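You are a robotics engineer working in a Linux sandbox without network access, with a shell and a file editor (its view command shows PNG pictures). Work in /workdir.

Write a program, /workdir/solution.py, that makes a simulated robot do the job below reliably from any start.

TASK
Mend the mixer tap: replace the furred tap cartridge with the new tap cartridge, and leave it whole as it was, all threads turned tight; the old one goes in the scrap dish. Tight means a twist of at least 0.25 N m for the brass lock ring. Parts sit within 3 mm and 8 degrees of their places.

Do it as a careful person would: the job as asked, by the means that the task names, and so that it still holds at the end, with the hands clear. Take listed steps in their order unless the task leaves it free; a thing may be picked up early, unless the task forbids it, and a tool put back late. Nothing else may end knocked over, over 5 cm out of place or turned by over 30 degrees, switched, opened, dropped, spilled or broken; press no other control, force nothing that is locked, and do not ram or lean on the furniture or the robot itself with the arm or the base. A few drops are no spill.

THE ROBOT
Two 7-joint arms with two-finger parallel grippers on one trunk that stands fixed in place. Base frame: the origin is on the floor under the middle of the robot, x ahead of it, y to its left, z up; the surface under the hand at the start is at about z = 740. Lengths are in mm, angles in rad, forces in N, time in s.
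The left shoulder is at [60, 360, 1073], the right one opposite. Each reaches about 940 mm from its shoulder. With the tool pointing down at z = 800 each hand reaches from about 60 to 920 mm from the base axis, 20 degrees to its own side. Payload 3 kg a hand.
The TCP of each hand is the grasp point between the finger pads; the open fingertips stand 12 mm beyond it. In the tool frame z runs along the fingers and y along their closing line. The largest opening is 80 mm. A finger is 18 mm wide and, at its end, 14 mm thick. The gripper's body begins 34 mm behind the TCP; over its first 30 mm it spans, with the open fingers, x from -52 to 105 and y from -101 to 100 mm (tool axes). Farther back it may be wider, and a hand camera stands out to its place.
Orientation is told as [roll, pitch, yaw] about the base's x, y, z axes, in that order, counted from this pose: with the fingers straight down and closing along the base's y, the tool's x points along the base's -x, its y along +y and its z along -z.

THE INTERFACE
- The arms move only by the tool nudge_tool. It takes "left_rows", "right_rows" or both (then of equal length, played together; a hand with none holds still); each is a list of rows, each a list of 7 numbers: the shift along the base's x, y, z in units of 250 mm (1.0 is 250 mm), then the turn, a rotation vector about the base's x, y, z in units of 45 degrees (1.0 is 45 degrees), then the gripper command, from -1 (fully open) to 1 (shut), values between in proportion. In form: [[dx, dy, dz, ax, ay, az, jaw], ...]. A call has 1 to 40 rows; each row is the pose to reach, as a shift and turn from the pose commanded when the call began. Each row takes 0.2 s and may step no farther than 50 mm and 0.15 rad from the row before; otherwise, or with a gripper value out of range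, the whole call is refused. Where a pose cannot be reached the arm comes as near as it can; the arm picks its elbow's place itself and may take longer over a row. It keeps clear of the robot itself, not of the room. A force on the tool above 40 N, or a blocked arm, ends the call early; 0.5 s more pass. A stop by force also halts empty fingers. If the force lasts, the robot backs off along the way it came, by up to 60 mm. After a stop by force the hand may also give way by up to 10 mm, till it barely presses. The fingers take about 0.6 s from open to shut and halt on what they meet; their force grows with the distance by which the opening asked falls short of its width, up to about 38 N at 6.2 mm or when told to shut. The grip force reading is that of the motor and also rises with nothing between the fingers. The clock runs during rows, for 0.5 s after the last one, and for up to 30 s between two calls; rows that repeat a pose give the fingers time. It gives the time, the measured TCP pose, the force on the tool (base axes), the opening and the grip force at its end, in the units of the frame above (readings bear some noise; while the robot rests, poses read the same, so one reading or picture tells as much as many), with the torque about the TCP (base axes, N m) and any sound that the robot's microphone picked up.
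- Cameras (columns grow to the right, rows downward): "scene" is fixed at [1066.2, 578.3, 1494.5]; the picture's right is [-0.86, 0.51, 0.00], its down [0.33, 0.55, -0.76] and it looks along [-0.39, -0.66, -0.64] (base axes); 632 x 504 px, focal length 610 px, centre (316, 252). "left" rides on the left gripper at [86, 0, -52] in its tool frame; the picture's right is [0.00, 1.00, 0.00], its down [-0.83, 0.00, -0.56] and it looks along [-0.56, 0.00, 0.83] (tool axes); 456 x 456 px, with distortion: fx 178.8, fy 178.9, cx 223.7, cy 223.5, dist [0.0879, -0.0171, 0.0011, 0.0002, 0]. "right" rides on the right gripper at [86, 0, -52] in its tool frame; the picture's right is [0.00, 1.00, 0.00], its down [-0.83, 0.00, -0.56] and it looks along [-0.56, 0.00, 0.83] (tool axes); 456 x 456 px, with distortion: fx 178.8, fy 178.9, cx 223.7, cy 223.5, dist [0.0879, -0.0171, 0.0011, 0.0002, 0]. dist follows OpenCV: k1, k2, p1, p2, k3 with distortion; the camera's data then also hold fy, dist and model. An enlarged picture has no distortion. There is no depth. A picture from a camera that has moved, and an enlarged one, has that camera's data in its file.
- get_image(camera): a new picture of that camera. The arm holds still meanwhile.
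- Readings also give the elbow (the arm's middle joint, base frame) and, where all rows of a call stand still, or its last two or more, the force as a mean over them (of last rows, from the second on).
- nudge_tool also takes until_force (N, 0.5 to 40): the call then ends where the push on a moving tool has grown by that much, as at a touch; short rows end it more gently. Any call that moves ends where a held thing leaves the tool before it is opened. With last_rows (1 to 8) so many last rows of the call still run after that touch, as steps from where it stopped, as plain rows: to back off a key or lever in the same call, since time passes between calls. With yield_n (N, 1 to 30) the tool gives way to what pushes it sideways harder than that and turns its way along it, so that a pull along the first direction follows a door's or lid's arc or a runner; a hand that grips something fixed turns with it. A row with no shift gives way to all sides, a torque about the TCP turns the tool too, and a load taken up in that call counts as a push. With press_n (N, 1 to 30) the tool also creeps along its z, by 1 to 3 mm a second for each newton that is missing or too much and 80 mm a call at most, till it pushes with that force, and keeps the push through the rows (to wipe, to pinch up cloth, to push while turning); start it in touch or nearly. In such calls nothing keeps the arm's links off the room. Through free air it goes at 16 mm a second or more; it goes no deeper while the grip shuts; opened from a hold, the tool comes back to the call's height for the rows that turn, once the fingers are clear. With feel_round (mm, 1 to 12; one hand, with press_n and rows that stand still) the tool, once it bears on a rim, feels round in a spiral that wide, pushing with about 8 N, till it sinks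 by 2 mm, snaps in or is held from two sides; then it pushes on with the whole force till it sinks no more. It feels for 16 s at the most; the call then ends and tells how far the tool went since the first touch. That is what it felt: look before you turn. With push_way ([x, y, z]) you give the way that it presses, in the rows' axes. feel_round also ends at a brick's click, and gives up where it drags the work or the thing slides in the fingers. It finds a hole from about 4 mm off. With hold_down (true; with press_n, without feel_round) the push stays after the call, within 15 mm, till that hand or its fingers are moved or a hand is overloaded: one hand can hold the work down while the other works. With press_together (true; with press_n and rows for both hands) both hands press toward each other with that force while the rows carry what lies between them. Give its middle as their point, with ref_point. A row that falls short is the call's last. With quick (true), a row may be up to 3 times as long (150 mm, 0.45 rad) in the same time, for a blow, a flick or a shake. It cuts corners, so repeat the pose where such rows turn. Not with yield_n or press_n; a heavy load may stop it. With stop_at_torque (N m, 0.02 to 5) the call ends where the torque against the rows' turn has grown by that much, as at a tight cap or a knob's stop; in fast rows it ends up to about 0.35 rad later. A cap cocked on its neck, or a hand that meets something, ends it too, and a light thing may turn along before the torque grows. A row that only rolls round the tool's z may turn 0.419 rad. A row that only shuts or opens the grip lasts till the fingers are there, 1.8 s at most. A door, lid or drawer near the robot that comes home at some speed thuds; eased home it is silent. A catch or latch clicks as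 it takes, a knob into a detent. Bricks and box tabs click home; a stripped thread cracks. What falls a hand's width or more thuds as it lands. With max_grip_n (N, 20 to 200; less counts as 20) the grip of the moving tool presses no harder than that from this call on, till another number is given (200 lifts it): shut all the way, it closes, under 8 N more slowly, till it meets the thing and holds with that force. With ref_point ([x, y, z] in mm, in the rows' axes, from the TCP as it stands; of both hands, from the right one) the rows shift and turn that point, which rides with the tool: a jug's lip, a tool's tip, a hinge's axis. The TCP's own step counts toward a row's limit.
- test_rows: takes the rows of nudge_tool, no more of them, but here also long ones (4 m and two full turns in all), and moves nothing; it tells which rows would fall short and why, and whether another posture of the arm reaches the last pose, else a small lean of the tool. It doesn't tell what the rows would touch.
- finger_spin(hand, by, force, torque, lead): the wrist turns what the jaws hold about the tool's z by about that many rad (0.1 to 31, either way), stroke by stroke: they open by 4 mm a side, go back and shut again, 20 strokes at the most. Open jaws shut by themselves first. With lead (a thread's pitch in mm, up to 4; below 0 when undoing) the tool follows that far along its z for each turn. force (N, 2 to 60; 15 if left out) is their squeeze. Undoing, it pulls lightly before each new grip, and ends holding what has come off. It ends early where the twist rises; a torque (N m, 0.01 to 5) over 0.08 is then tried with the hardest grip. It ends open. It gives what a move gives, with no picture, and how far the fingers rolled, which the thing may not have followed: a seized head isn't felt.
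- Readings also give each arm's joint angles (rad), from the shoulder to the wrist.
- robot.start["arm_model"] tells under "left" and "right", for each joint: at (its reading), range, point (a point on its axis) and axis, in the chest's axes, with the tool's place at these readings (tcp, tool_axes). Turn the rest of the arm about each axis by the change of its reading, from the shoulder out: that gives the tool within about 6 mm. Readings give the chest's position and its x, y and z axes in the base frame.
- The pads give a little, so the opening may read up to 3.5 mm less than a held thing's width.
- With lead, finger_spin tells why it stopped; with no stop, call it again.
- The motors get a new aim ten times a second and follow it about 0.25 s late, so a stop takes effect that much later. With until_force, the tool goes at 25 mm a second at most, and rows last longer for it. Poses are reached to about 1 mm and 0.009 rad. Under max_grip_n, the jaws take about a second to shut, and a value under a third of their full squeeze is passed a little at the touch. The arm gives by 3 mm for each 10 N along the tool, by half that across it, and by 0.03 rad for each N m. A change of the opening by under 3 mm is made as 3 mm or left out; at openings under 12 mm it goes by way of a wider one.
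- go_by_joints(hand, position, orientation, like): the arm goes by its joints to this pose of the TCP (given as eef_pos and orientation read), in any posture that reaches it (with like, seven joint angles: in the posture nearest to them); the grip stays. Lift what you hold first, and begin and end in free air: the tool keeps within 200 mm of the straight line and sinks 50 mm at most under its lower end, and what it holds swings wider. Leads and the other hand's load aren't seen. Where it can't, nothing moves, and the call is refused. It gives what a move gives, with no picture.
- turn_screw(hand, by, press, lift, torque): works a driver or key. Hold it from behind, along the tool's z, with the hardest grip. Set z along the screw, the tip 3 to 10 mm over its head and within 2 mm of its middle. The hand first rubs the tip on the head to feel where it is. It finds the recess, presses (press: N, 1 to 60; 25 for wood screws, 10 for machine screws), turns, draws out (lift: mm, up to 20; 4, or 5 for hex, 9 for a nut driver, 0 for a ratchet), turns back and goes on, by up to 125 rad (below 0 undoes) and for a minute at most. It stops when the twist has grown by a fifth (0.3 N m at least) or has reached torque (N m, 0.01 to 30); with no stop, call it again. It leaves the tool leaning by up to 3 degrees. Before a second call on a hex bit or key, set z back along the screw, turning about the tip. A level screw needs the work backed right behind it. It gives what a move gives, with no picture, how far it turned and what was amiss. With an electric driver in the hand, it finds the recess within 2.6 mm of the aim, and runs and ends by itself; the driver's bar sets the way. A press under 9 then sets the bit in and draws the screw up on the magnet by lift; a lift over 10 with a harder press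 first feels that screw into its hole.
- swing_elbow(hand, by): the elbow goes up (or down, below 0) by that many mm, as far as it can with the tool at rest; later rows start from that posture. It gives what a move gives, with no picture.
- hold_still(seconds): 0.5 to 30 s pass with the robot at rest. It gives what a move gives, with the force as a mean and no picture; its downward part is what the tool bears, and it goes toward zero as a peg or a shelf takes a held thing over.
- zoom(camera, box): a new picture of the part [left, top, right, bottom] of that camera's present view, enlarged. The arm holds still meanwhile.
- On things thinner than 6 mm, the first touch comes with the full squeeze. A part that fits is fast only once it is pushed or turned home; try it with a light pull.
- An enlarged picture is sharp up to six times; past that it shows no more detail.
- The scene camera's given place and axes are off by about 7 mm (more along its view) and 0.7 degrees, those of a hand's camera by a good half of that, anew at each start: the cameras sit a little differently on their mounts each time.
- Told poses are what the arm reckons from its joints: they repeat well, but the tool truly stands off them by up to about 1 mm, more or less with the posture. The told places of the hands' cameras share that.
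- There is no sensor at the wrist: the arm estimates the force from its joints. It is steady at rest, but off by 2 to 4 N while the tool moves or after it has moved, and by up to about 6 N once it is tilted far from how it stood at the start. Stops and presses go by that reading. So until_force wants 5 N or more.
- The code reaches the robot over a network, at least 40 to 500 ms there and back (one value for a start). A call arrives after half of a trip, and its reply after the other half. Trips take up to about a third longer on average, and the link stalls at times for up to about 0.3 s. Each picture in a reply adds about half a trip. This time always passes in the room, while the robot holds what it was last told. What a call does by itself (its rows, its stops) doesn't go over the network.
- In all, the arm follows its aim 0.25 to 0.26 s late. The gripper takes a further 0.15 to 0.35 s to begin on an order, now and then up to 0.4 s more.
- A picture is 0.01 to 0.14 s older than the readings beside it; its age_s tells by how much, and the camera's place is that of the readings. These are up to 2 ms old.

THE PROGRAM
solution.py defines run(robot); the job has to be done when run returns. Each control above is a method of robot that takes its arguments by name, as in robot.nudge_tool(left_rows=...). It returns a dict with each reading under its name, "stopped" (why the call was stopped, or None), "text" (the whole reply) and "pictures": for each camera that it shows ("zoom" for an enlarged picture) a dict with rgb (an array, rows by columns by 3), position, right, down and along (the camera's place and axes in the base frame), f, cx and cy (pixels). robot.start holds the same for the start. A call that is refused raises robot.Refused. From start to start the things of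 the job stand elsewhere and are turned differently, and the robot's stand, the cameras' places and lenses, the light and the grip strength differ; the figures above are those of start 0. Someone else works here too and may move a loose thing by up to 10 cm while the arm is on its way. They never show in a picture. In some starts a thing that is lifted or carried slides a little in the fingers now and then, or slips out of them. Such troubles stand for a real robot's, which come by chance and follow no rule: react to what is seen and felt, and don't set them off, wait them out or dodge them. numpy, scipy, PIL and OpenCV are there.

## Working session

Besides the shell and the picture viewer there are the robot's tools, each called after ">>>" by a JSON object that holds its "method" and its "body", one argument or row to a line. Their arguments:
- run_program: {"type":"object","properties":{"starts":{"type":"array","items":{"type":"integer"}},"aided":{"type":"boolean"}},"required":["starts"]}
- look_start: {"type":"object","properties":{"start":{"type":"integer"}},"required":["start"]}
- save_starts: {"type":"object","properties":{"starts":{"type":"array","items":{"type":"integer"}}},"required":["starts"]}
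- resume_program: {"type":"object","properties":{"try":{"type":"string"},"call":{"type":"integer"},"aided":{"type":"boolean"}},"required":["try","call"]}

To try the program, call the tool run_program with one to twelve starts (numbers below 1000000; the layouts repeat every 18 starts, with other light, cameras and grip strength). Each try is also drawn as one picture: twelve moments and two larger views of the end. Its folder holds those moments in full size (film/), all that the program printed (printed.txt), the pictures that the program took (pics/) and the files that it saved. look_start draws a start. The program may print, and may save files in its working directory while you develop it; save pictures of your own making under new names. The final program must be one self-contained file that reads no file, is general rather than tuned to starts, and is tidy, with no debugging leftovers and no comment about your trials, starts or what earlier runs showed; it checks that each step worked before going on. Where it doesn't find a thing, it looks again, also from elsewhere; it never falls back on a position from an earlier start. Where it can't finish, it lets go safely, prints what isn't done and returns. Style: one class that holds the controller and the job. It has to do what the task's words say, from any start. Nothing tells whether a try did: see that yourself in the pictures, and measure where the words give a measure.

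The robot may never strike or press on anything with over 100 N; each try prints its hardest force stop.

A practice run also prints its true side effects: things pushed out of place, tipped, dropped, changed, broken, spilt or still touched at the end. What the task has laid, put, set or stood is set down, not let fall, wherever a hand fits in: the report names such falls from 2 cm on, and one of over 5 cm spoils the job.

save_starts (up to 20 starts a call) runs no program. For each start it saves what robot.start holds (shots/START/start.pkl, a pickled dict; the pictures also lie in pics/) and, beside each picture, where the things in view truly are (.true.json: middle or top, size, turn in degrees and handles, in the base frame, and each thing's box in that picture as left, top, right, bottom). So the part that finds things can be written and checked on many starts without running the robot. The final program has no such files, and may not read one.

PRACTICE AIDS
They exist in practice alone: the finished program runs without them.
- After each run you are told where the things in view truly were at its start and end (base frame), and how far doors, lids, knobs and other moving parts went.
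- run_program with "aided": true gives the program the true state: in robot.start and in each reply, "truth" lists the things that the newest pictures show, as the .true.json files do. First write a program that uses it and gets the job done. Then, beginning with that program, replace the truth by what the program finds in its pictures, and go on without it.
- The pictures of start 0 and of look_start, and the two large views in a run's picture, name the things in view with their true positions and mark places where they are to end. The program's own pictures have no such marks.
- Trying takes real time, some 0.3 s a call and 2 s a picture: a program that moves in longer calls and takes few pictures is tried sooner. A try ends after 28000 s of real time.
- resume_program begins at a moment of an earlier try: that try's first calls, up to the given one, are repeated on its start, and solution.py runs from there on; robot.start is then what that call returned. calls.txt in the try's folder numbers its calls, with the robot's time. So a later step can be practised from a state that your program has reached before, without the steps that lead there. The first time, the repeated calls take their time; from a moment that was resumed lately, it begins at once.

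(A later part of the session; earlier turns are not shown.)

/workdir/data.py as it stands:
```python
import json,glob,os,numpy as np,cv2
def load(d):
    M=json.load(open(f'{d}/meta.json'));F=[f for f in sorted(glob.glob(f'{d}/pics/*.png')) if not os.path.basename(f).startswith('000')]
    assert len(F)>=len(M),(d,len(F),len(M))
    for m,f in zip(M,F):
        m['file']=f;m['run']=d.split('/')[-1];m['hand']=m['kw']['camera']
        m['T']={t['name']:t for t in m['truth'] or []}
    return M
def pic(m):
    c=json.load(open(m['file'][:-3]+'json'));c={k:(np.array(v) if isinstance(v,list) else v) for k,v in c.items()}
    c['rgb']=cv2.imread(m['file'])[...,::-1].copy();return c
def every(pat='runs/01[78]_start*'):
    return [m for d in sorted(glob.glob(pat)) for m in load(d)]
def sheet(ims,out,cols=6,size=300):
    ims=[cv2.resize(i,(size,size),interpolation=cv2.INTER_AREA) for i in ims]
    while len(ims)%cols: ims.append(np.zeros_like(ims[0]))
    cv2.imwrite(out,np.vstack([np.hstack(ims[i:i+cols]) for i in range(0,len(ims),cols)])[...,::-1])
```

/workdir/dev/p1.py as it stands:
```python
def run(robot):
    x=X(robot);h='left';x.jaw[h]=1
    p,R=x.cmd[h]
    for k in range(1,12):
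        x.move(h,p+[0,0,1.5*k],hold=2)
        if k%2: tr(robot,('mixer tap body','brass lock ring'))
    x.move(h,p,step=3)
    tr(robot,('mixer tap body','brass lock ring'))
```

```bash
cd /workdir && sed -n 420,865p p2.py
```

```text
            view = self.look(hand, before.foot + UP * 30, 120.0)
            score, place = match(view, [(SHAPES["tap"], 0)], [before], 25.0)
            self.note('block', hand, 'tap', score, place, view)
            if score < LOOKS["tap"].score:
                place = self.find(hand, "tap") or before
            turned = wrap(yaw_of(place.turn * before.turn.inv()), np.pi)
            self.places["tap"] = Place(place.foot, spin(turned) * before.turn)
            if np.linalg.norm(self.tcp(hand) - self.on_axis(height)) < 15.0:
                return
        raise RuntimeError("the tap cannot be made out")

    def tap_yaw(self, hand):
        """The yaw with which the hand lines up with the tap, as far as the wrist allows."""
        return np.clip(wrap(yaw_of(self.places["tap"].turn)), *self.yaw_range(hand, self.on_axis(0)))

    def stack(self, names):
        """The model of the tap's top with these parts on it."""
        return [(SHAPES["seat"], 0.0)] + [(SHAPES[name], PARTS[name].seat - MAT_Z) for name in names]

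    def over_tap(self, hand, yaw):
        """Goes over the tap and fixes its axis by the rims at its top."""
        self.over_block(hand, CARRY_Z, yaw)
        top = max([875.0] + [PARTS[name].seat + min(PARTS[name].height, 35) for name in self.fitted])
        view = self.look(hand, self.on_axis(top - 5), 40.0)
        score, place = match(view, self.stack(self.fitted), [self.places["tap"]], 4.0, free_yaw=False)
        self.note('top', hand, 'tap', score, place, view)
        if score > 0.08:
            self.places["tap"] = place

    def topmost(self, hand):
        """How the topmost part is seen from over the tap: how far above its seat, and how far turned."""
        name, tap = self.fitted[-1], self.places["tap"]
        part = PARTS[name]
        view = self.look(hand, self.on_axis(part.seat + min(part.height, 35)), 45.0)
        maps, fits = edge_maps(view, 1.5), []
        for lift in np.arange(-1.5, 22, 1.5):
            model = self.stack(self.fitted[:-1]) + [(SHAPES[name], part.seat - MAT_Z + lift)]
            fits.append((settle(view, maps, model, tap, 1.0, False)[0], lift))
        lift = max(fits)[1]
        turned = 0.0
        if name == "lever":
            foot = self.on_axis(part.seat + lift)
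            guesses = [Place(foot, spin(yaw) * tap.turn) for yaw in np.arange(-0.4, 0.41, 0.04)]
            turned = yaw_of(match(view, [(SHAPES[name], 0)], guesses, 1.5)[1].turn * tap.turn.inv())
        self.note('height', hand, name, max(fits)[0], (fits, turned), view)
        return lift, turned

    def slide_in_hand(self, hand, name, yaw):
        """How far a part, gripped upright with a yaw, has since slid out of the fingers and tilted between them."""
        tcp, turn, hold = self.tcp(hand), self.turn(hand), PARTS[name].hold
        view = self.look(hand, tcp - UP * (15 if "cartridge" in name else 3), 40.0)
        maps, fits = edge_maps(view, 2.0), []
        across = np.arange(-1.5, 1.6, 0.5)
        shifts = np.array(list(product(across, across, np.arange(-14, 4, 0.5))))
        for tilt in np.arange(-0.6, 0.61, 0.05):
            attitude = turn * Rotation.from_euler("y", tilt) * spin(yaw)
            place = Place(tcp - attitude.apply(UP * hold), attitude)
            edges = visible_edges([(SHAPES[name], 0)], view.eye, place, 1.5)
            scores = edge_score(view, maps, place.foot + turn.apply(shifts), *edges) * (1 - 0.4 * abs(tilt))
            fits.append((scores.max(), -shifts[scores.argmax()][2], tilt))
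        self.note('hand', hand, name, max(fits)[0], max(fits)[1:], view)
        return max(fits)[1:]

    # ------------------------------------------------------------------ handling

    def has_width(self, hand, widths):
        return min(abs(self.width(hand) - width) for width in widths) < 2.5

    def grip(self, hand, name, widths=None):
        """Shuts the fingers and checks by their opening that they have the part."""
        self.jaws(hand, 0.0)
        if not self.has_width(hand, widths or [PARTS[name].width]):
            raise RuntimeError(f"the fingers missed the {name}")

    def let_go(self, hand):
        self.held[hand] = None
        self.jaws(hand, min(max(self.width(hand) + 16.0, 40.0), 80.0))

    def close_in(self, hand, name, point, turn, widths=None):
        """Brings the open fingers down round a part and grips it."""
        self.move(hand, point + UP * 22, turn)
        if self.lower(hand, point[2]) and self.tcp(hand)[2] > point[2] + 3:
            raise RuntimeError(f"the fingers met something at the {name}")
        self.grip(hand, name, widths)
        self.held[hand] = name

    def set_down(self, hand, name, place, yaw):
        point = place.foot + UP * PARTS[name].hold
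        self.travel(hand, point + UP * 35, yaw)
        if not self.lower(hand, point[2] - 6, point[2]):
            self.lower(hand, place.foot[2] + 10.0)
        self.places[name] = Place(np.r_[self.tcp(hand)[:2], place.foot[2]], place.turn)
        self.let_go(hand)
        self.rise(hand, 60)

    def park(self, hand):
        """Stands the held part on a free place, after a look at the things that might be in the way."""
        name = self.held[hand]
        self.travel(hand, self.on_axis(CARRY_Z), 0.0)
        for other in ("dish", "new cartridge"):
            if other in self.places and self.is_in_sight(hand, self.places[other].foot, LOOKS[other].radius):
                self.confirm(hand, other)
        place = self.free_place(hand, name)
        self.set_down(hand, name, place, self.usable_yaw(hand, place.foot, yaw_of(place.turn)))

    def grips(self, hand, name, place):
        """Where to grip a part that rests at a place, with which yaws (the best first), and its widths there."""
        part, axis = PARTS[name], place.turn.apply(UP)
        own = heading(place.turn.apply([1, 0, 0]))
        spread = [0.0, 0.25, -0.25, 0.5, -0.5] + ([] if name == "lever" else [0.8, -0.8, 1.2, -1.2, np.pi / 2])
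        if abs(axis[2]) > 0.7:
            own += np.pi / 2 * (name == "lever" and axis[2] < 0)
            own = self.yaw(hand) + wrap(own - self.yaw(hand), LOOKS[name].period or 2 * np.pi)
            yaws = [own + offset + half for offset in spread for half in (0, np.pi)]
            return place.foot + UP * (part.hold if axis[2] > 0 else 1.0), yaws, [part.width]
        if "cartridge" in name:
            return place.foot + axis * 17 + UP * 1.5, [heading(axis), heading(-axis)], [24.0, 28.0]
        yaw = heading(axis) + np.pi / 2 * np.sign(self.shoulder[hand][1])
        return place.foot + axis * part.height / 2 + UP * 10, [yaw], [part.height - 2, part.height + 1]

    def best_grip(self, hand, name):
        """The point and the yaw at which the hand fits round a part on the table, and the part's widths, or None."""
        point, yaws, widths = self.grips(hand, name, self.places[name])
        yaws = [yaw for yaw in (self.usable_yaw(hand, point, yaw) for yaw in yaws) if yaw is not None]
        for margin in (8.0, 4.0, 0.0, -6.0):
            skyline = self.skyline(name, margin)
            for yaw in yaws:
                if hand_fits(skyline, point, spin(yaw), PARTS[name].opening):
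                    return point, yaw, widths
        return None

    def hand_for(self, name):
        """The hand that best reaches both a part on the table and the tap."""
        point = self.places[name].foot + UP * PARTS[name].hold

        def ease(hand):
            short = 3 * min(self.slack(hand, point), 0) + min(self.slack(hand, self.on_axis(932.0)), 0)
            crowded = 10 * min(self.forearm_clearance(hand, point) - 55, 0)
            return short + crowded - 500 * (self.best_grip(hand, name) is None), self.slack(hand, point)

        return max(HANDS, key=ease)

    def pick_up(self, hand, name):
        """Lifts a part off the table, however it rests; returns its place in the frame of the hand."""
        self.opening[hand] = PARTS[name].opening
        for looks in range(5):
            grip = self.best_grip(hand, name)
            if grip is None:
                del self.places[name]
                raise RuntimeError(f"there is no room for the hand at the {name}")
            point, yaw, widths = grip
            is_close = looks > 0 and np.linalg.norm(point + UP * 58 - self.tcp(hand)) < 8.0
            self.travel(hand, point + UP * 58, yaw)
            if is_close:
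                place = self.places.pop(name)
                self.close_in(hand, name, point, self.lean(hand, point + UP * 22) * spin(yaw), widths)
                frame = Place(self.tcp(hand), self.turn(hand))
                self.rise(hand, 40, pace=15.0)
                return Place(local(place.foot, frame), frame.turn.inv() * place.turn)
            self.confirm(hand, name)
        raise RuntimeError(f"the {name} does not stay in its place")

    def hand_over(self, giver, name, grip):
        """Shows the top of a part that was not upright to the other hand, which takes it upright; returns that hand."""
        part, taker = PARTS[name], HANDS[giver == "left"]
        side, axis = np.sign(self.shoulder[taker][1]), grip.turn.apply(UP)
        way = np.array([0.0, side, 0.0])
        shown = Rotation.from_rotvec(unit(np.cross(axis, way) + UP * 1e-6) * np.arccos(np.clip(axis @ way, -1, 1)))
        upright = spin(-side * np.pi / 2)
        level = Rotation.from_euler("x", -side * np.pi / 2) * upright
        self.travel(giver, MEETING_POINT - way * 100, yaw_of(shown))
        self.move(giver, MEETING_POINT, shown)
        point = self.tcp(giver) + self.turn(giver).apply(grip.foot + axis * part.hold)
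        self.opening[taker] = part.opening
        self.travel(taker, point + way * 250, yaw_of(upright))
        self.move(taker, point + way * 70, level)
        self.nudge(taker, way * -70, pace=5.0)
        self.grip(taker, name)
        self.held[taker] = name
        self.let_go(giver)
        self.move(taker, point + way * 100, level)
        self.move(taker, point + way * 250, upright)
        self.move(giver, MEETING_POINT - way * 200, spin(yaw_of(shown)))
        return self.take_turn(taker)

    def fetch(self, name):
        """Takes a part from the table, upright; returns the hand and the part's yaw in it."""
        for _ in range(3):
            hand = self.take_turn(self.hand_for(name))
            grip = self.pick_up(hand, name)
            if is_upright(grip):
                return hand, yaw_of(grip.turn)
            self.park(self.hand_over(hand, name, grip))
        raise RuntimeError(f"the {name} does not stay upright")

    # ------------------------------------------------------------------ taking the tap apart

    def reach_for(self, hand, yaw):
        """Grips the topmost part on the tap; returns how far above its seat that was."""
        name = self.fitted[-1]
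        part = PARTS[name]
        self.opening[hand] = part.opening
        self.over_tap(hand, yaw)
        lift = self.topmost(hand)[0]
        lift *= lift > 3.5
        point = self.on_axis(part.seat + part.hold + lift)
        try:
            self.close_in(hand, name, point, self.lean(hand, point + UP * 45) * spin(yaw))
        except RuntimeError:
            self.fitted.remove(name)
            raise
        return lift

    def lift_off(self, hand):
        """Pulls the gripped part up and off the tap."""
        name = self.fitted[-1]
        way, clear = (30.0, 885.0) if "cartridge" in name else (12.0, 917.0)
        self.nudge(hand, UP * way, pace=way / 9, rest=2)
        if self.now[hand + "_ft_force"][2] < -12:
            self.nudge(hand, UP * -way, pace=1.5, until_force=20.0)
            raise RuntimeError(f"the tap rises with the {name}")
        self.fitted.remove(name)
        self.nudge(hand, UP * max(clear + PARTS[name].hold - self.aim[hand][0][2], 0.0), pace=5.0)

    def regrip_ring(self, hand, yaw, turns_left):
        """Turns the open fingers back to a yaw and grips the ring again, so many turns from being home."""
        part = PARTS["ring"]
        self.roll(hand, yaw - self.yaw(hand))
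        self.move(hand, self.on_axis(part.seat + part.hold + THREAD_PITCH * np.clip(turns_left, 0, 3)), spin(yaw))
        self.grip(hand, "ring")
        self.held[hand] = "ring"

    def unscrew_ring(self, hand):
        """Turns the ring, stroke by stroke, till a light pull lifts it."""
        low, high = self.yaw_range(hand, self.on_axis(0))
        stroke, turned = min(high - low, 4.8), 0.0
        self.reach_for(hand, low)
        while turned < 40.0:
            self.roll(hand, 0.6, THREAD_PITCH, swing=0.1)
            self.roll(hand, stroke - 0.6, THREAD_PITCH, swing=0.3)
            turned += stroke
            if turned > 15.0:
                before = self.tcp(hand)[2]
                if not self.nudge(hand, UP * 5, pace=1.0, until_force=6.0):
                    return
                self.nudge(hand, UP * (before - self.tcp(hand)[2]))
            self.let_go(hand)
            self.regrip_ring(hand, low, turned / (2 * np.pi))
        raise RuntimeError("the lock ring does not come off")

    def locate(self, name):
        """Notes where a part has got to that has slipped away: on the table, or else back on the tap."""
        if name not in self.fitted and name not in self.places:
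            if not any(self.find(self.take_turn(hand), name) for hand in sorted(HANDS, key=self.is_withdrawn)):
                self.fitted.append(name)

    def take_off(self, name):
        """Sees to it that a part is off the tap and on the table."""
        self.locate(name)
        if name in self.fitted:
            hand = self.take_turn(self.main)
            if name == "ring":
                self.unscrew_ring(hand)
            else:
                self.reach_for(hand, self.tap_yaw(hand))
            self.lift_off(hand)
            self.park(hand)

    def in_dish(self, name):
        return name in self.places and np.abs(local(self.places[name].foot, self.places["dish"])[:2]).max() < 45

    def scrap(self, name):
        """Stands the old cartridge in the dish."""
        part = PARTS[name]
        self.locate(name)
        if name in self.fitted:
            hand = self.take_turn(max(HANDS, key=lambda hand: self.slack(hand, self.places["dish"].foot)))
            self.reach_for(hand, self.tap_yaw(hand))
            self.lift_off(hand)
        elif self.in_dish(name):
            return
        else:
            hand, _ = self.fetch(name)
        for _ in range(3):
            self.travel(hand, np.r_[self.places["dish"].foot[:2], CARRY_Z], 0.0)
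            if np.linalg.norm(self.confirm(hand, "dish", 20.0).foot[:2] - self.tcp(hand)[:2]) < 25.0:
                break
        foot, skyline = self.places["dish"].foot + UP * 4, self.skyline("dish", 10.0)
        yaws = [yaw for yaw in (0.0, 0.8, -0.8, np.pi / 2, -np.pi / 2)
                if hand_fits(skyline, foot + UP * part.hold, spin(yaw), part.opening)]
        if not yaws:
            raise RuntimeError("there is no room for the hand at the dish")
        self.set_down(hand, name, Place(foot, spin(yaws[0])), yaws[0])
        self.confirm(hand, name, 20.0)
        if not self.in_dish(name):
            raise RuntimeError(f"the {name} is not in the dish")

    # ------------------------------------------------------------------ building it up

    def seat(self, hand, height):
        """Lowers a held part to its rest; where it bears on a rim, feels for the way in."""
        self.lower(hand, height - 4, height)
        if self.tcp(hand)[2] > height + 4.0:
            self.nudge(hand, rest=2, press_n=10.0, feel_round=3.0)

    def put_on(self, name):
        """Fetches a part and sets it on the tap, the right way round; returns the hand that did so."""
        part, period = PARTS[name], LOOKS[name].period
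        hand, own = self.fetch(name)
        yaw = self.usable_yaw(hand, self.on_axis(0), yaw_of(self.places["tap"].turn) - own, period or 2 * np.pi)
        if yaw is None and period:
            raise RuntimeError(f"the wrist cannot turn the {name} the right way round")
        yaw = yaw or 0.0
        self.over_tap(hand, yaw)
        slide, tilt = self.slide_in_hand(hand, name, own)
        if slide > 6.0 or abs(tilt) > 0.11 or not self.has_width(hand, [part.width]):
            raise RuntimeError(f"the {name} has slid in the fingers")
        hold = part.hold + slide * (slide > 2.0)
        above = 887.0 if "cartridge" in name else 917.0
        lean = self.lean(hand, self.on_axis(above + hold))
        self.move(hand, self.on_axis(above) + lean.apply(UP) * hold, lean * spin(yaw))
        rest = part.seat + hold + (3 * THREAD_PITCH if name == "ring" else 0.0)
        if "cartridge" in name:
            self.seat(hand, rest + 17)
            if self.tcp(hand)[2] > rest + 11:
                self.nudge(hand, self.on_axis(rest + 11) - self.aim[hand][0], pace=2.0, until_force=12.0)
        self.seat(hand, rest)
        for angle in (0.12, -0.24, 0.12):
            if self.tcp(hand)[2] > rest + (3.0 if "cartridge" in name else 8.0):
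                self.roll(hand, angle, swing=0.02, press_n=18.0)
        if self.tcp(hand)[2] > rest + 8.0:
            raise RuntimeError(f"the {name} does not go on")
        self.let_go(hand)
        self.fitted.append(name)
        self.rise(hand, 45)
        return hand

    def press_home(self, hand, name):
        """Presses on a part's top with the fingertips, and feels whether it then stands at its proper height."""
        part = PARTS[name]
        top = part.seat + part.height + 12.0
        self.opening[hand] = 23.0 if name == "dome" else 0.0
        for _ in range(2):
            self.go(hand, self.on_axis(top + 14), self.yaw(hand))
            self.nudge(hand, UP * -45, pace=4.0, until_force=32.0)
            height = self.tcp(hand)[2] - top
            print(name, "pressed", round(height, 1), "snap" in self.now["text"], end=" | ")
            self.rise(hand, 45)
            if abs(height) < 2.2:
                return
        raise RuntimeError(f"the {name} stands {height:.1f} mm off its seat")

    def screw_tight(self, hand):
        """Turns the ring down, stroke by stroke, till it withstands well over the twist that counts as tight."""
        low, high = self.yaw_range(hand, self.on_axis(0))
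        stroke, turned = min(high - low, 4.8), 0.0
        self.opening[hand] = PARTS["ring"].opening
        self.travel(hand, self.on_axis(925.0), high)
        while turned < 40.0:
            self.regrip_ring(hand, high, 3.0 - turned / (2 * np.pi))
            start = self.yaw(hand)
            stopped = self.roll(hand, -stroke, THREAD_PITCH, swing=0.25 if turned < 12 else 0.12, stop_at_torque=0.35)
            turned += start - self.yaw(hand)
            for _ in range(8 if stopped else 0):
                if self.now[hand + "_torque"][2] > 0.6:
                    break
                self.roll(hand, -0.08, THREAD_PITCH, rest=2)
            twist = self.now[hand + "_torque"][2]
            self.let_go(hand)
            self.nudge(hand, rest=2)
            twist -= self.now[hand + "_torque"][2]
            if stopped: print("turned", round(turned, 2), "twist", round(twist, 2), end=" | ")
            if twist > 0.36:
                self.rise(hand, 60)
                return
        raise RuntimeError("the lock ring does not get tight")

    def fit(self, name):
        """Puts a part on the tap, makes it fast and looks whether it sits right."""
        if name not in self.places:
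            self.take_off(name)
        hand = self.put_on(name)
        if name == "ring":
            hand = self.take_turn(self.main)
            self.screw_tight(hand)
        elif name in ("dome", "lever"):
            self.press_home(hand, name)
        self.over_tap(hand, self.tap_yaw(hand))
        lift, turned = self.topmost(hand)
        if lift > 2.0 or abs(turned) > 0.09:
            raise RuntimeError(f"the {name} does not sit right")

    # ------------------------------------------------------------------ the job

    def get_bearings(self):
        """Finds the things on the table and sets both hands' cameras."""
        hand = self.take_turn("right")
        self.travel(hand, self.lookouts(hand)[0], 0.0)
        for name in ("mat", "tap"):
            self.search(hand, name)
        self.calibrate(hand)
        self.find_leaflet(hand)
        for name in ("mat", "dish", "new cartridge"):
            self.search(hand, name)
        self.withdraw(hand)
        self.find(hand, "tray")
        self.calibrate(self.take_turn("left"))
        self.main = max(HANDS, key=lambda hand: min(self.slack(hand, self.on_axis(932.0)), 0.0))

    def regroup(self):
        """Frees both hands after a mishap: a loose part is set down, anything else let go."""
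        for hand in sorted(HANDS, key=lambda hand: self.held[hand] is not None):
            self.is_at_aim(hand)
            loose = self.held[hand] not in self.fitted + [None]
            if not loose and self.opening[hand] == 0:
                self.let_go(hand)
            self.rise(hand, max(CARRY_Z - self.tcp(hand)[2], 0.0))
            if loose:
                self.park(self.take_turn(hand))

    def persist(self, step, *names):
        """Does a step, starting it afresh after each mishap; returns whether it got done."""
        for attempt in range(ATTEMPTS):
            try:
                if attempt:
                    self.regroup()
                step(*names)
                return True
            except (RuntimeError, self.robot.Refused) as mishap:
                print("Mishap:", mishap, self.robot.n, end=" | ")
        return False

    def finish(self):
        self.regroup()
        for hand in sorted(HANDS, key=lambda hand: self.tcp(hand)[2]):
            self.withdraw(hand)

    def mend(self):
        steps = [("finding the things", self.get_bearings)]
        steps += [(f"taking the {name} off", self.take_off, name) for name in ("lever", "dome", "ring")]
        steps += [("scrapping the old cartridge", self.scrap, "old cartridge")]
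        steps += [(f"fitting the {name}", self.fit, name) for name in ("new cartridge", "ring", "dome", "lever")]
        while steps and self.persist(*steps[0][1:]):
            del steps[0]
        self.persist(self.finish)
        print("Not done: " + ", ".join(step[0] for step in steps) if steps else "The tap is mended.")
```

```bash
cd /workdir && cat dev.py mk.sh lv.sh t7.py t8.py ed.py; ls runs | tail -30
```

```text
import json, traceback, pickle
NAMES={'lever':'tap lever','dome':'chrome dome','ring':'brass lock ring','old cartridge':'furred tap cartridge','new cartridge':'new tap cartridge','dish':'scrap dish','tap':'mixer tap body','leaflet':'mixer tap leaflet','tray':'ironing tray'}
class Proxy:
    def __init__(s,r):
        s.r=r;s.start=r.start;s.Refused=r.Refused;s.n=0;s.log=open('log.txt','w');s.truth={};s.fresh={};s.take(r.start);s.meta=[];s.last=r.start
    def take(s,rep):
        t=rep.get('truth')
        if isinstance(t,dict): t=t['things']
        if t is not None and rep.get('pictures'): s.fresh={x['name']:x for x in t}
        for x in t or []: s.truth[x['name']]=x
        return t
    def __getattr__(s,name):
        def f(**kw):
            rep=getattr(s.r,name)(**kw);s.n+=1;t=s.take(rep)
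            st='/'.join(fr.name for fr in traceback.extract_stack()[:-1] if fr.name not in('run','mend','<module>','nudge','picture','look','persist','<genexpr>') and 'solution' in fr.filename)
            if name=='nudge_tool':
                s.last=rep
                h='left' if 'left_rows' in kw else 'right';r=np.array(kw[h+'_rows'][-1])
                ex=[t[:170] for t in rep['text'].split('\n') if not t.startswith(('left_','right_','chest','time','right joints','left joints'))]
                print(s.n,rep['time'],st,h[0],len(kw[h+'_rows']),(r[:3]*250).round(1).tolist(),round(r[5]*np.pi/4,2),{k:v for k,v in kw.items() if 'rows' not in k} or '','->',rep[h+'_eef_pos'],rep[h+'_orientation'],'F',rep[h+'_ft_force'],'Tz',rep[h+'_torque'][2],'w',rep[h+'_gripper_width'],'g',rep[h+'_grip_force'],'el',rep[h+'_elbow'][2],ex or '',file=s.log,flush=True)
                for e in ex:
                    if 'leant' in e or 'thud' in e or 'crack' in e or 'left the' in e or 'knock' in e: print('!!',s.n,st,e[:70],end=' | ')
            else:
                print(s.n,st,name,kw,file=s.log,flush=True)
                if name in('zoom','get_image'):
                    s.meta.append(dict(n=s.n,st=st,kw=kw,tag=None,now={k:v for k,v in s.last.items() if k.startswith(('left_','right_'))},truth=t))
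                    if t: print('      ',[(x['name'][:7],x.get('centre',x.get('top')),x.get('yaw'),x.get('tilt')) for x in t if x['name'] in NAMES.values()],file=s.log,flush=True)
            return rep
        return f
def true_place(t,name):
    c=np.array(t['centre'],float);c[2]=t['foot_top_z'][0];y=np.radians(t['yaw']-90)
    c-=spin(y).apply([{'lever':26.5,'tap':27.4,'leaflet':-96.5}.get(name,0),0,0])
    return c,y+(np.pi/2 if name=='tray' else 0)
class Dev(TapMender):
    def note(s,kind,hand,name,score,res,view):
        r=s.robot;t=r.fresh.get(NAMES.get(name)) or r.truth.get(NAMES.get(name));old='' if NAMES.get(name) in r.fresh else ' (old truth)'
        m=r.meta[-1];m['tag']=kind+' '+name;m['fix']=s.mount_error[hand].tolist();m['score']=float(score);m['fitted']=list(s.fitted)
        line=f'{r.n} NOTE {kind} {name} {score:.2f} ';bad=False
        if kind=='height':
            res,tu=res;best=max(res);line+=f'lift {best[1]} turned {np.degrees(tu):.1f} '+' '.join(f'{f[0]*100:.0f}' for f in res)
            if t: line+=f" true {t['foot_top_z'][0]-PARTS[name].seat} {t['yaw']}{old}"
            bad=best[1]>1.6 or abs(tu)>0.05
        elif kind=='hand':
            line+=f'slide {res[0]:.1f} tilt {np.degrees(res[1]):.1f}'
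            if t: line+=f" true {s.tcp(hand)[2]-(t['centre'][2]-t['size'][2]/2+PARTS[name].hold):.1f} tilt {t['tilt']}{old}"
            bad=abs(res[0])>2 or abs(res[1])>0.06
        else:
            m['place']=[res.foot.tolist(),res.turn.as_rotvec().tolist()]
            line+=f'{res.foot.round(1)} yaw {np.degrees(yaw_of(res.turn)):.1f} up {res.turn.apply(UP)[2]:.1f}'
            if t:
                c,y=true_place(t,name);e=(res.foot-c)[:2];ey=np.degrees(wrap(yaw_of(res.turn)-y,2*np.pi if name=='lever' else np.pi/2 if name=='dish' else np.pi)) if name not in('dome','ring') else 0
                line+=f' err {e.round(1)} {ey:.1f}{old}';bad=(abs(e).max()>(2.2 if kind in('top','calibrate') else 10) or abs(ey)>6) and (kind!='recognise' or score>LOOKS[name].score) and not t['tilt']>20
            if kind=='calibrate': line+=f' fix {view[:3].round(1)}'
        print(line,file=r.log,flush=True)
        if bad: print(line[:150],end=' | ')
def run(robot):
    r=Proxy(robot);m=Dev(r)
    try: m.mend()
    except Exception as e:
        print('FAIL',repr(e),r.n);traceback.print_exc(file=r.log);r.log.flush();r.get_image(camera='scene')
    json.dump(r.meta,open('meta.json','w'))
    print('time',m.now['time'],'calls',r.n)
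#!/bin/bash
cat p1.py p2.py dev.py > solution.py && python3 -m py_compile solution.py && python3 -m pyflakes solution.py 2>/dev/null; true
#!/bin/bash
# lv.sh run from to
grep -v '^      ' runs/$1/log.txt | awk -v a=$2 -v b=$3 '$1>=a && $1<=b' | grep -v -E 'zoom|get_image' | sed -E -e 's/^([0-9]+) [0-9.]+ ([a-z_]+\/)*([a-z_]+\/[a-z_]+) /\1 \3 /' -e 's/stopped in row ([0-9]+) \([a-z]+ hand\): /STOP\1 /' -e "s/the force on the tool changed by as much.*/touch/" -e 's/, /,/g' | cut -c1-${4:-230}
from dv import *
import sys
ims=[]
for d in sorted(glob.glob(sys.argv[1])):
    for m in load(d):
        if m['tag'] and m['tag'].startswith(sys.argv[2]):
            im=pic(m)['rgb'];cv2.putText(im,f"{m['run']} {m['n']} {m['tag']}",(5,20),0,0.6,(255,255,0),2);ims.append(im)
sheet(ims,'tmp/a.png',cols=int(sys.argv[3]) if len(sys.argv)>3 else 8,size=int(sys.argv[4]) if len(sys.argv)>4 else 220)
from dv import *
import sys
ims=[]
for d in sorted(glob.glob(sys.argv[1])):
    for m in load(d):
        if m['tag'] and any(m['tag'].startswith(t) for t in sys.argv[2].split(',')):
            v=view_of(pic(m),np.array(m['fix']));name=m['tag'].split(' ',1)[1];pl=Place(np.array(m['place'][0]),Rotation.from_rotvec(m['place'][1]))
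            im=draw(v,[(SHAPES[name],0)],pl,k=1.4);cv2.putText(im,f"{m['run']} {m['n']} {m['score']:.2f}",(5,20),0,0.6,(255,255,0),2);ims.append(im)
sheet(ims,'tmp/a.png',cols=int(sys.argv[3]) if len(sys.argv)>3 else 8,size=int(sys.argv[4]) if len(sys.argv)>4 else 220)
class F:
    def __init__(s,p): s.p=p;s.s=open(p).read()
    def sub(s,a,b,new):
        i=s.s.index(a);j=s.s.index(b,i) if b else len(s.s);s.s=s.s[:i]+new+s.s[j:];return s
    def rep(s,a,b):
        assert a in s.s,a
        s.s=s.s.replace(a,b);return s
    def save(s): open(s.p,'w').write(s.s)
017_start18
017_start30
018_start101
018_start102
018_start103
018_start104
018_start105
018_start109
018_start110
018_start115
019_start0
019_start12
020_start0
021_start0
021_start1
021_start12
021_start8
022_start1
022_start16
023_start16
024_start200
024_start201
024_start202
024_start203
024_start204
024_start205
024_start207
024_start208
024_start209
024_start211
```

```bash
cd /workdir && for r in 024_start204 024_start208 024_start200; do echo == $r; grep -n screw_tight runs/$r/log.txt | tail -14 | cut -d: -f2- | sed -E -e 's/^([0-9]+) [0-9.]+ ([a-z_]+\/)*([a-z_]+\/[a-z_]+) /\1 \3 /' | cut -c1-330; done
```

```text
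== 024_start204
215 regrip_ring/move l 1 [0.4, 0.5, 0.1] 0.0  -> [774.3, 40.0, 879.8] [-0.002, 0.004, 1.311] F [-1.0, -1.0, 0.3] Tz 0.0 w 56.5 g 0.0 el 1170.9 
216 grip/jaws l 1 [0.0, 0.0, 0.0] 0.0  -> [774.6, 39.9, 879.8] [-0.002, 0.004, 1.311] F [-1.3, -0.8, 0.7] Tz 0.0 w 40.5 g 28.9 el 1170.9 
217 screw_tight/roll l 40 [-0.0, 0.0, -1.1] -4.8 {'stop_at_torque': 0.35} -> [775.3, 39.7, 878.7] [0.0, 0.002, 2.981] F [0.3, -3.4, 0.1] Tz -0.44 w 39.8 g 27.1 el 1159.1 ['stopped in row 39 (left hand): the torque grew by the amount asked; the commanded pose is now the measured one']
218 screw_tight/roll l 3 [0.0, -0.0, -0.0] -0.08  -> [775.3, 39.6, 878.7] [0.0, 0.002, 2.927] F [-0.2, -1.6, 0.0] Tz 0.52 w 39.8 g 26.9 el 1159.1 
219 screw_tight/roll l 3 [0.0, -0.0, -0.0] -0.08  -> [775.5, 39.5, 878.7] [0.0, 0.002, 2.849] F [0.2, -1.2, 2.2] Tz 0.37 w 39.8 g 26.7 el 1158.0 
220 screw_tight/roll l 3 [0.0, -0.0, -0.0] -0.08  -> [775.6, 39.4, 878.7] [0.0, 0.002, 2.766] F [0.4, -1.2, 1.4] Tz 0.46 w 40.2 g 27.5 el 1158.1 
221 screw_tight/roll l 3 [0.0, -0.0, -0.0] -0.08  -> [775.2, 39.5, 878.7] [0.0, 0.002, 2.679] F [-0.4, -0.7, 1.8] Tz 0.52 w 40.5 g 28.8 el 1157.8 
222 screw_tight/roll l 3 [0.0, -0.0, -0.0] -0.08  -> [775.3, 39.4, 878.7] [0.0, 0.002, 2.6] F [-1.5, -0.7, 2.4] Tz 0.26 w 40.5 g 29.2 el 1156.9 
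223 screw_tight/roll l 3 [0.0, -0.0, -0.0] -0.08  -> [775.3, 39.4, 878.8] [0.0, 0.004, 2.519] F [-1.3, -0.4, 2.9] Tz 0.29 w 40.2 g 28.2 el 1157.1 
224 screw_tight/roll l 3 [0.0, -0.0, -0.0] -0.08  -> [775.3, 39.3, 878.8] [0.0, 0.003, 2.437] F [-2.2, -0.8, 3.1] Tz 0.2 w 39.8 g 26.5 el 1156.0 
225 screw_tight/roll l 3 [0.0, -0.0, -0.0] -0.08  -> [775.3, 39.2, 878.8] [0.0, 0.004, 2.372] F [-1.2, -1.8, 2.5] Tz 0.34 w 40.0 g 27.5 el 1156.0 
226 let_go/jaws l 1 [0.0, 0.0, 0.0] 0.0  -> [775.3, 39.4, 878.7] [0.0, 0.002, 2.353] F [-0.5, -1.3, 1.4] Tz -0.04 w 56.0 g 0.0 el 1156.0 
227 fit/screw_tight l 3 [0.0, 0.0, 0.0] 0.0  -> [775.3, 39.3, 878.8] [0.0, 0.002, 2.353] F [-0.4, -1.3, 1.4] Tz -0.04 w 56.0 g 0.1 el 1156.0 
228 screw_tight/rise l 3 [0.0, 0.0, 60.0] 0.0  -> [775.1, 40.3, 939.3] [0.0, 0.004, 2.351] F [-0.2, -1.8, 0.3] Tz -0.1 w 56.0 g 0.0 el 1177.1 
== 024_start208
215 screw_tight/roll l 3 [0.0, -0.0, -0.0] -0.08  -> [723.3, -59.0, 878.2] [0.0, 0.005, 2.478] F [-0.3, -0.6, 2.0] Tz 0.56 w 39.6 g 30.9 el 1156.1 
216 screw_tight/roll l 3 [0.0, -0.0, -0.0] -0.08  -> [723.1, -59.1, 878.3] [0.0, 0.005, 2.398] F [0.0, -0.5, 2.4] Tz 0.54 w 39.8 g 31.6 el 1155.0 
217 screw_tight/roll l 3 [0.0, -0.0, -0.0] -0.08  -> [723.1, -59.0, 878.3] [-0.001, 0.002, 2.316] F [-0.7, -0.8, 2.6] Tz 0.42 w 40.3 g 31.4 el 1153.9 
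218 screw_tight/roll l 3 [0.0, -0.0, -0.0] -0.08  -> [723.1, -59.1, 878.3] [0.0, 0.002, 2.232] F [-1.0, -1.3, 1.2] Tz 0.37 w 40.6 g 31.0 el 1152.9 
219 let_go/jaws l 1 [0.0, 0.0, 0.0] 0.0  -> [723.1, -59.1, 878.3] [0.0, 0.002, 2.222] F [-1.5, -0.3, 1.1] Tz 0.03 w 56.4 g 0.1 el 1153.1 
220 fit/screw_tight l 3 [0.0, 0.0, 0.0] 0.0  -> [723.1, -59.1, 878.3] [0.0, 0.002, 2.222] F [-1.6, -0.3, 1.2] Tz 0.03 w 56.4 g 0.0 el 1153.1 
221 regrip_ring/roll l 14 [-0.0, 0.0, 0.0] 5.22  -> [723.1, -59.0, 878.1] [-0.002, 0.0, 1.171] F [-1.6, 0.0, 0.0] Tz 0.09 w 56.4 g 0.0 el 1167.1 
222 regrip_ring/move l 1 [0.0, 0.4, 0.3] 0.0  -> [723.1, -58.8, 878.2] [-0.004, 0.0, 1.173] F [-1.7, -0.8, 0.2] Tz -0.03 w 56.4 g 0.2 el 1167.1 
223 grip/jaws l 1 [0.0, 0.0, 0.0] 0.0  -> [723.1, -59.0, 878.2] [-0.004, 0.002, 1.171] F [-1.2, -3.1, 0.8] Tz -0.03 w 40.1 g 30.9 el 1168.0 
224 screw_tight/roll l 40 [-0.0, -0.0, -1.1] -4.8 {'stop_at_torque': 0.35} -> [724.1, -57.0, 878.0] [0.0, 0.0, 1.068] F [-1.1, 0.8, 1.5] Tz 0.13 w 39.8 g 31.4 el 1167.0 ['stopped in row 3 (left hand): the torque grew by the amount asked; the commanded pose is now the measured one']
225 screw_tight/roll l 3 [-0.0, -0.0, -0.0] -0.08  -> [723.7, -58.0, 878.2] [0.0, 0.0, 1.004] F [-3.1, -1.4, 3.4] Tz 0.62 w 40.1 g 30.9 el 1167.0 
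226 let_go/jaws l 1 [0.0, 0.0, 0.0] 0.0  -> [723.7, -57.9, 878.2] [0.0, 0.0, 0.986] F [-0.5, -0.6, 2.0] Tz 0.17 w 56.2 g 0.2 el 1167.1 
227 fit/screw_tight l 3 [0.0, 0.0, 0.0] 0.0  -> [723.7, -58.0, 878.2] [0.0, 0.0, 0.986] F [-0.5, -0.5, 2.0] Tz 0.17 w 56.2 g 0.0 el 1166.9 
228 screw_tight/rise l 3 [0.0, 0.0, 60.0] 0.0  -> [723.6, -57.3, 937.8] [0.0, 0.0, 0.986] F [-1.1, 0.7, 0.0] Tz -0.07 w 56.2 g 0.0 el 1186.8 
== 024_start200
284 screw_tight/roll l 20 [0.0, -0.0, -1.1] -4.8 {'stop_at_torque': 0.35} -> [622.6, 40.7, 879.6] [-0.001, 0.002, 2.695] F [0.2, 1.4, 0.4] Tz 0.19 w 39.8 g 34.8 el 1303.0 
285 let_go/jaws l 1 [0.0, 0.0, 0.0] 0.0  -> [622.5, 40.8, 879.5] [-0.001, 0.002, 2.693] F [-0.2, 1.2, 0.8] Tz 0.12 w 55.7 g 0.1 el 1303.0 
286 fit/screw_tight l 3 [0.0, 0.0, 0.0] 0.0  -> [622.6, 40.7, 879.6] [-0.001, 0.002, 2.693] F [-0.3, 1.2, 0.9] Tz 0.13 w 55.7 g 0.0 el 1303.0 
287 regrip_ring/roll l 13 [-0.0, 0.0, 0.0] 4.8  -> [622.1, 40.8, 879.7] [-0.002, 0.0, 1.217] F [-0.2, 1.9, 1.5] Tz 0.03 w 55.7 g 0.0 el 1278.1 
288 regrip_ring/move l 1 [0.0, 0.0, -0.0] -0.0  -> [622.1, 40.7, 879.7] [-0.002, 0.0, 1.213] F [-0.2, 1.5, 0.5] Tz 0.02 w 55.7 g 0.0 el 1278.1 
289 grip/jaws l 1 [0.0, 0.0, 0.0] 0.0  -> [622.6, 40.5, 879.7] [-0.002, 0.0, 1.213] F [1.8, 0.4, 0.0] Tz 0.08 w 40.3 g 35.0 el 1278.1 
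290 screw_tight/roll l 40 [-0.0, 0.0, -1.1] -4.8 {'stop_at_torque': 0.35} -> [622.2, 40.9, 878.9] [-0.002, 0.002, -2.131] F [0.2, 1.6, 1.4] Tz -0.29 w 40.3 g 34.6 el 1302.9 ['stopped in row 30 (left hand): the torque grew by the amount asked; the commanded pose is now the measured one']
291 screw_tight/roll l 3 [-0.0, 0.0, -0.0] -0.08  -> [622.5, 41.4, 878.9] [0.0, 0.0, -2.192] F [0.9, -0.2, 0.0] Tz 0.27 w 40.0 g 34.8 el 1303.1 
292 screw_tight/roll l 3 [-0.0, 0.0, -0.0] -0.08  -> [622.5, 41.3, 878.9] [0.0, 0.002, -2.271] F [1.0, 0.1, 0.7] Tz 0.02 w 39.8 g 34.9 el 1303.0 
293 screw_tight/roll l 3 [-0.0, 0.0, -0.0] -0.08  -> [622.6, 41.4, 878.9] [0.0, 0.0, -2.344] F [-0.7, 0.2, 0.9] Tz 0.36 w 39.5 g 34.9 el 1303.1 
294 screw_tight/roll l 3 [-0.0, 0.0, -0.0] -0.08  -> [622.7, 41.3, 878.9] [0.0, 0.0, -2.424] F [-1.2, 0.1, -0.4] Tz 0.63 w 39.5 g 35.2 el 1302.9 
295 let_go/jaws l 1 [0.0, 0.0, 0.0] 0.0  -> [622.6, 41.3, 878.8] [0.0, 0.0, -2.435] F [-1.7, 1.0, -0.1] Tz 0.17 w 55.7 g 0.0 el 1302.9 
296 fit/screw_tight l 3 [0.0, 0.0, 0.0] 0.0  -> [622.7, 41.3, 878.9] [0.0, 0.0, -2.433] F [-1.7, 1.0, 0.0] Tz 0.18 w 55.7 g 0.1 el 1302.9 
297 screw_tight/rise l 3 [0.0, 0.0, 60.0] 0.0  -> [622.4, 41.4, 939.3] [-0.002, 0.0, -2.433] F [-0.9, 0.6, 0.4] Tz -0.34 w 55.7 g 0.0 el 1324.1 
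```

```bash
cd /workdir && ls runs/024_start204; cat runs/024_start204/printed.txt; cat dv.py | head -60
```

```text
calls.txt
film
film.png
log.txt
meta.json
pics
printed.txt
solution.py
turned 13.9 twist 0.04 | turned 18.51 twist 0.38 | dome pressed 0.3 True | lever pressed 0.8 True | The tap is mended.
time 498.6 calls 288
from p1 import *
from data import *
import pickle,time
def draw(view,model,place,im=None,k=1,col=(255,0,255)):
    if im is None: im=cv2.resize(view.rgb,None,fx=k,fy=k,interpolation=cv2.INTER_CUBIC)
    p,w=visible_edges(model,view.eye,place,7*np.linalg.norm(place.foot-view.eye)/view.f/k)
    for u,v in np.clip(pixels(view,place.foot+p),-50,5000): cv2.circle(im,(int(round((u+.5)*k-.5)),int(round((v+.5)*k-.5))),1,col,-1)
    return im
def undist(c):
    c={k:(np.array(v) if isinstance(v,list) else v) for k,v in c.items()}
    if c.get('dist') is not None:
        K=np.array([[c['f'],0,c['cx']],[0,c.get('fy',c['f']),c['cy']],[0,0,1]]);K2=np.array([[c['f'],0,c['cx']],[0,c['f'],c['cy']],[0,0,1]])
        c['rgb']=cv2.undistort(c['rgb'],K,np.array(c['dist'],float),None,K2)
    return c
def sview(i,cam): return view_of(undist(pickle.load(open(f'shots/{i}/start.pkl','rb'))['pictures'][cam]))
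```

```bash
cd /workdir && cp solution.py keep_024.py && cat > solution.py <<'EOF'
def run(robot):
    for i in range(2):
        r=robot.finger_spin(hand='left',by=1.0,force=60,torque=0.45,lead=1.5)
        print([t for t in r['text'].split('\n') if not t.startswith(('right_','chest','right j'))])
    r=robot.nudge_tool(left_rows=[[0,0,0.1,0,0,0,-0.5],[0,0,0.2,0,0,0,-0.5]])
EOF
```

```text
(no output)
```

>>> {"method": "resume_program", "body": {
  "try": "024_start204",
  "call": 227,
  "aided": true
}}

```text
start 204: the program ran to its end; ended at 437 s after 3 calls; force stops 0; side effects: none; picture: runs/025_start204/film.png
truly, at the start (base frame, mm): new tap cartridge middle [748.0, -164.0, 783.0], turned 36.0 degrees; chrome dome middle [774.0, 40.0, 877.0], turned 90.0 degrees; tap lever middle [801.0, 40.0, 910.0], turned 90.0 degrees; mixer scrap top [739.0, 205.0, 756.0], turned 90.0 degrees; mixer tap leaflet middle [548.0, 64.0, 873.0], turned 91.0 degrees; scrap dish middle [739.0, 205.0, 763.0], turned 90.0 degrees; teal t-shirt middle [693.0, -428.0, 776.0], its own corners (two of the hem, then the upper outer ends) [[689.0, -349.0, 745.0], [697.0, -421.0, 745.0], [595.0, -477.0, 745.0], [770.0, -373.0, 745.0]], the middle of its top edge [670.0, -512.0, 749.0], 21% lying open; ironing tray middle [684.0, -425.0, 755.0], turned 180.0 degrees; mixer tap body middle [802.0, 40.0, 813.0], turned 90.0 degrees
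truly, at the end (base frame, mm): new tap cartridge middle [775.0, 40.0, 880.0], turned 90.0 degrees; brass lock ring middle [775.0, 40.0, 873.0], turned 35.0 degrees; chrome dome middle [696.0, 448.0, 753.0], turned 90.0 degrees; tap lever middle [795.0, 424.0, 756.0], turned 90.0 degrees; furred tap cartridge middle [739.0, 205.0, 787.0], turned 90.0 degrees; mixer scrap top [739.0, 205.0, 756.0], turned 90.0 degrees; mixer tap body middle [802.0, 40.0, 813.0], turned 90.0 degrees; tap mending board middle [809.0, 40.0, 746.0], turned 90.0 degrees; scrap dish middle [739.0, 205.0, 763.0], turned 90.0 degrees; mixer tap leaflet middle [548.0, 64.0, 873.0], turned 91.0 degrees; teal t-shirt middle [693.0, -428.0, 776.0], its own corners (two of the hem, then the upper outer ends) [[689.0, -349.0, 745.0], [697.0, -421.0, 745.0], [595.0, -477.0, 745.0], [770.0, -373.0, 745.0]], the middle of its top edge [670.0, -512.0, 749.0], 21% lying open; toothbrush parts board middle [594.0, -110.0, 589.0], turned 90.0 degrees; ironing tray middle [684.0, -425.0, 755.0], turned 180.0 degrees
['time: 423.1', 'left_eef_pos: [776.3, 40.1, 878.6]', 'left_orientation: [0.0, 0.0, -2.998]', 'left_ft_force: [0.8, -1.9, 0.0]', 'left_mean force: [0.73, -1.8, 0.02]', 'left_torque: [0.22, 0.1, 0.04]', 'left_gripper_width: 60.8', 'left_grip_force: 0.1', 'left_joint angles: [0.185, 1.07, 0.442, 0.96, -0.415, 1.187, -2.426]', 'left_elbow: [361.0, 268.0, 1159.0]', 'fingers rolled: 0.035', 'strokes: 2', 'stopped: the twist at the wrist rose to the torque asked for']
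['time: 436.1', 'left_eef_pos: [776.4, 40.1, 878.5]', 'left_orientation: [0.0, -0.002, -2.998]', 'left_ft_force: [0.8, -1.1, 1.0]', 'left_mean force: [0.78, -1.06, 1.01]', 'left_torque: [0.28, 0.12, 0.13]', 'left_gripper_width: 60.8', 'left_grip_force: 0.1', 'left_joint angles: [0.187, 1.072, 0.44, 0.956, -0.412, 1.19, -2.429]', 'left_elbow: [361.2, 266.8, 1159.1]', 'fingers rolled: 0.017', 'strokes: 2', 'stopped: the twist at the wrist rose to the torque asked for']
```

```bash
cd /workdir && ./lv.sh 024_start204 196 216 200; cat > solution.py <<'EOF'
def run(robot):
    for i in range(12):
        r=robot.finger_spin(hand='left',by=1.5,force=60,torque=0.4,lead=1.5)
        print([t.replace('left_','') for t in r['text'].split('\n') if t.startswith(('time','left_eef','left_ori','left_gripper','fingers','strokes','stopped'))], r['stopped'], r.get('fingers rolled'))
    r=robot.nudge_tool(left_rows=[[0,0,0.1,0,0,0,-0.5],[0,0,0.2,0,0,0,-0.5]])
EOF
```

```text
196 grip/jaws l 1 [0.0,0.0,0.0] 0.0  -> [774.5,40.3,881.5] [-0.002,0.0,1.309] F [-4.8,0.5,1.4] Tz 0.05 w 40.2 g 29.0 el 1171.9 
197 screw_tight/roll l 20 [0.0,0.0,-1.1] -4.8 {'stop_at_torque': 0.35} -> [773.9,39.9,880.4] [-0.002,0.0,2.786] F [-7.1,0.3,1.2] Tz -0.04 w 40.2 g 29.1 el 1157.9 
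198 let_go/jaws l 1 [0.0,0.0,0.0] 0.0  -> [774.0,40.0,880.5] [-0.002,0.001,2.782] F [-0.7,-1.5,0.5] Tz -0.09 w 56.2 g 0.0 el 1158.9 
199 fit/screw_tight l 3 [0.0,0.0,0.0] 0.0  -> [773.9,40.0,880.4] [-0.002,0.001,2.782] F [-0.8,-1.5,0.5] Tz -0.1 w 56.2 g 0.1 el 1158.9 
200 regrip_ring/roll l 13 [-0.0,-0.0,0.0] 4.81  -> [775.6,39.8,880.4] [-0.002,0.003,1.318] F [0.7,-0.5,0.7] Tz -0.11 w 56.2 g 0.1 el 1169.9 
201 regrip_ring/move l 1 [0.0,0.0,-0.0] -0.01  -> [775.3,39.9,880.8] [-0.002,0.003,1.309] F [0.8,-0.4,0.8] Tz -0.08 w 56.2 g 0.0 el 1169.9 
202 grip/jaws l 1 [0.0,0.0,0.0] 0.0  -> [774.7,40.0,880.7] [0.0,0.002,1.309] F [-3.2,2.0,1.7] Tz -0.13 w 40.5 g 29.3 el 1169.9 
203 screw_tight/roll l 20 [0.0,0.0,-1.1] -4.8 {'stop_at_torque': 0.35} -> [774.3,39.7,879.7] [0.0,0.002,-2.981] F [0.5,-0.3,1.0] Tz 0.03 w 40.5 g 28.8 el 1162.0 ['STOP19 the torque grew by the amount 
204 screw_tight/roll l 3 [0.0,0.0,-0.0] -0.08  -> [774.3,39.7,879.7] [0.0,0.002,-3.059] F [1.7,-0.6,0.6] Tz -0.17 w 40.5 g 29.0 el 1161.9 
205 screw_tight/roll l 3 [0.0,0.0,-0.0] -0.08  -> [774.3,39.8,879.7] [0.0,0.002,-3.136] F [1.3,-0.5,1.1] Tz -0.31 w 40.5 g 28.9 el 1161.0 
206 screw_tight/roll l 3 [0.0,0.0,-0.0] -0.08  -> [774.3,39.8,879.7] [0.0,0.002,3.063] F [0.4,-0.3,1.4] Tz -0.17 w 40.5 g 28.8 el 1160.9 
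207 screw_tight/roll l 3 [0.0,0.0,-0.0] -0.08  -> [774.3,39.8,879.6] [0.0,0.002,2.983] F [-0.2,0.3,1.9] Tz 0.01 w 40.5 g 29.8 el 1161.0 
208 screw_tight/roll l 3 [0.0,0.0,-0.0] -0.08  -> [774.3,39.8,879.6] [0.0,0.002,2.904] F [1.4,0.0,2.0] Tz 0.02 w 40.5 g 29.4 el 1160.1 
209 screw_tight/roll l 3 [0.0,0.0,-0.0] -0.08  -> [774.3,39.8,879.6] [0.0,0.001,2.826] F [0.3,-0.7,1.2] Tz 0.18 w 40.5 g 29.1 el 1160.2 
210 screw_tight/roll l 3 [0.0,0.0,-0.0] -0.08  -> [774.3,39.9,879.6] [0.0,0.002,2.746] F [0.2,-0.7,2.1] Tz 0.06 w 40.5 g 29.1 el 1158.9 
211 screw_tight/roll l 3 [0.0,0.0,-0.0] -0.08  -> [774.3,39.9,879.6] [0.0,0.002,2.667] F [0.1,0.1,2.3] Tz 0.04 w 40.5 g 29.3 el 1158.9 
212 let_go/jaws l 1 [0.0,0.0,0.0] 0.0  -> [774.3,39.9,879.6] [0.0,0.002,2.667] F [0.1,-0.1,2.1] Tz 0.0 w 56.5 g 0.2 el 1158.9 
213 fit/screw_tight l 3 [0.0,0.0,0.0] 0.0  -> [774.3,39.9,879.6] [0.0,0.002,2.667] F [0.1,-0.1,2.1] Tz 0.0 w 56.5 g 0.2 el 1158.9 
214 regrip_ring/roll l 13 [-0.0,-0.0,0.0] 4.92  -> [774.4,40.0,880.1] [-0.003,0.004,1.309] F [-0.6,-1.6,0.6] Tz -0.01 w 56.5 g 0.1 el 1170.9 
215 regrip_ring/move l 1 [0.4,0.5,0.1] 0.0  -> [774.3,40.0,879.8] [-0.002,0.004,1.311] F [-1.0,-1.0,0.3] Tz 0.0 w 56.5 g 0.0 el 1170.9 
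216 grip/jaws l 1 [0.0,0.0,0.0] 0.0  -> [774.6,39.9,879.8] [-0.002,0.004,1.311] F [-1.3,-0.8,0.7] Tz 0.0 w 40.5 g 28.9 el 1170.9 
```

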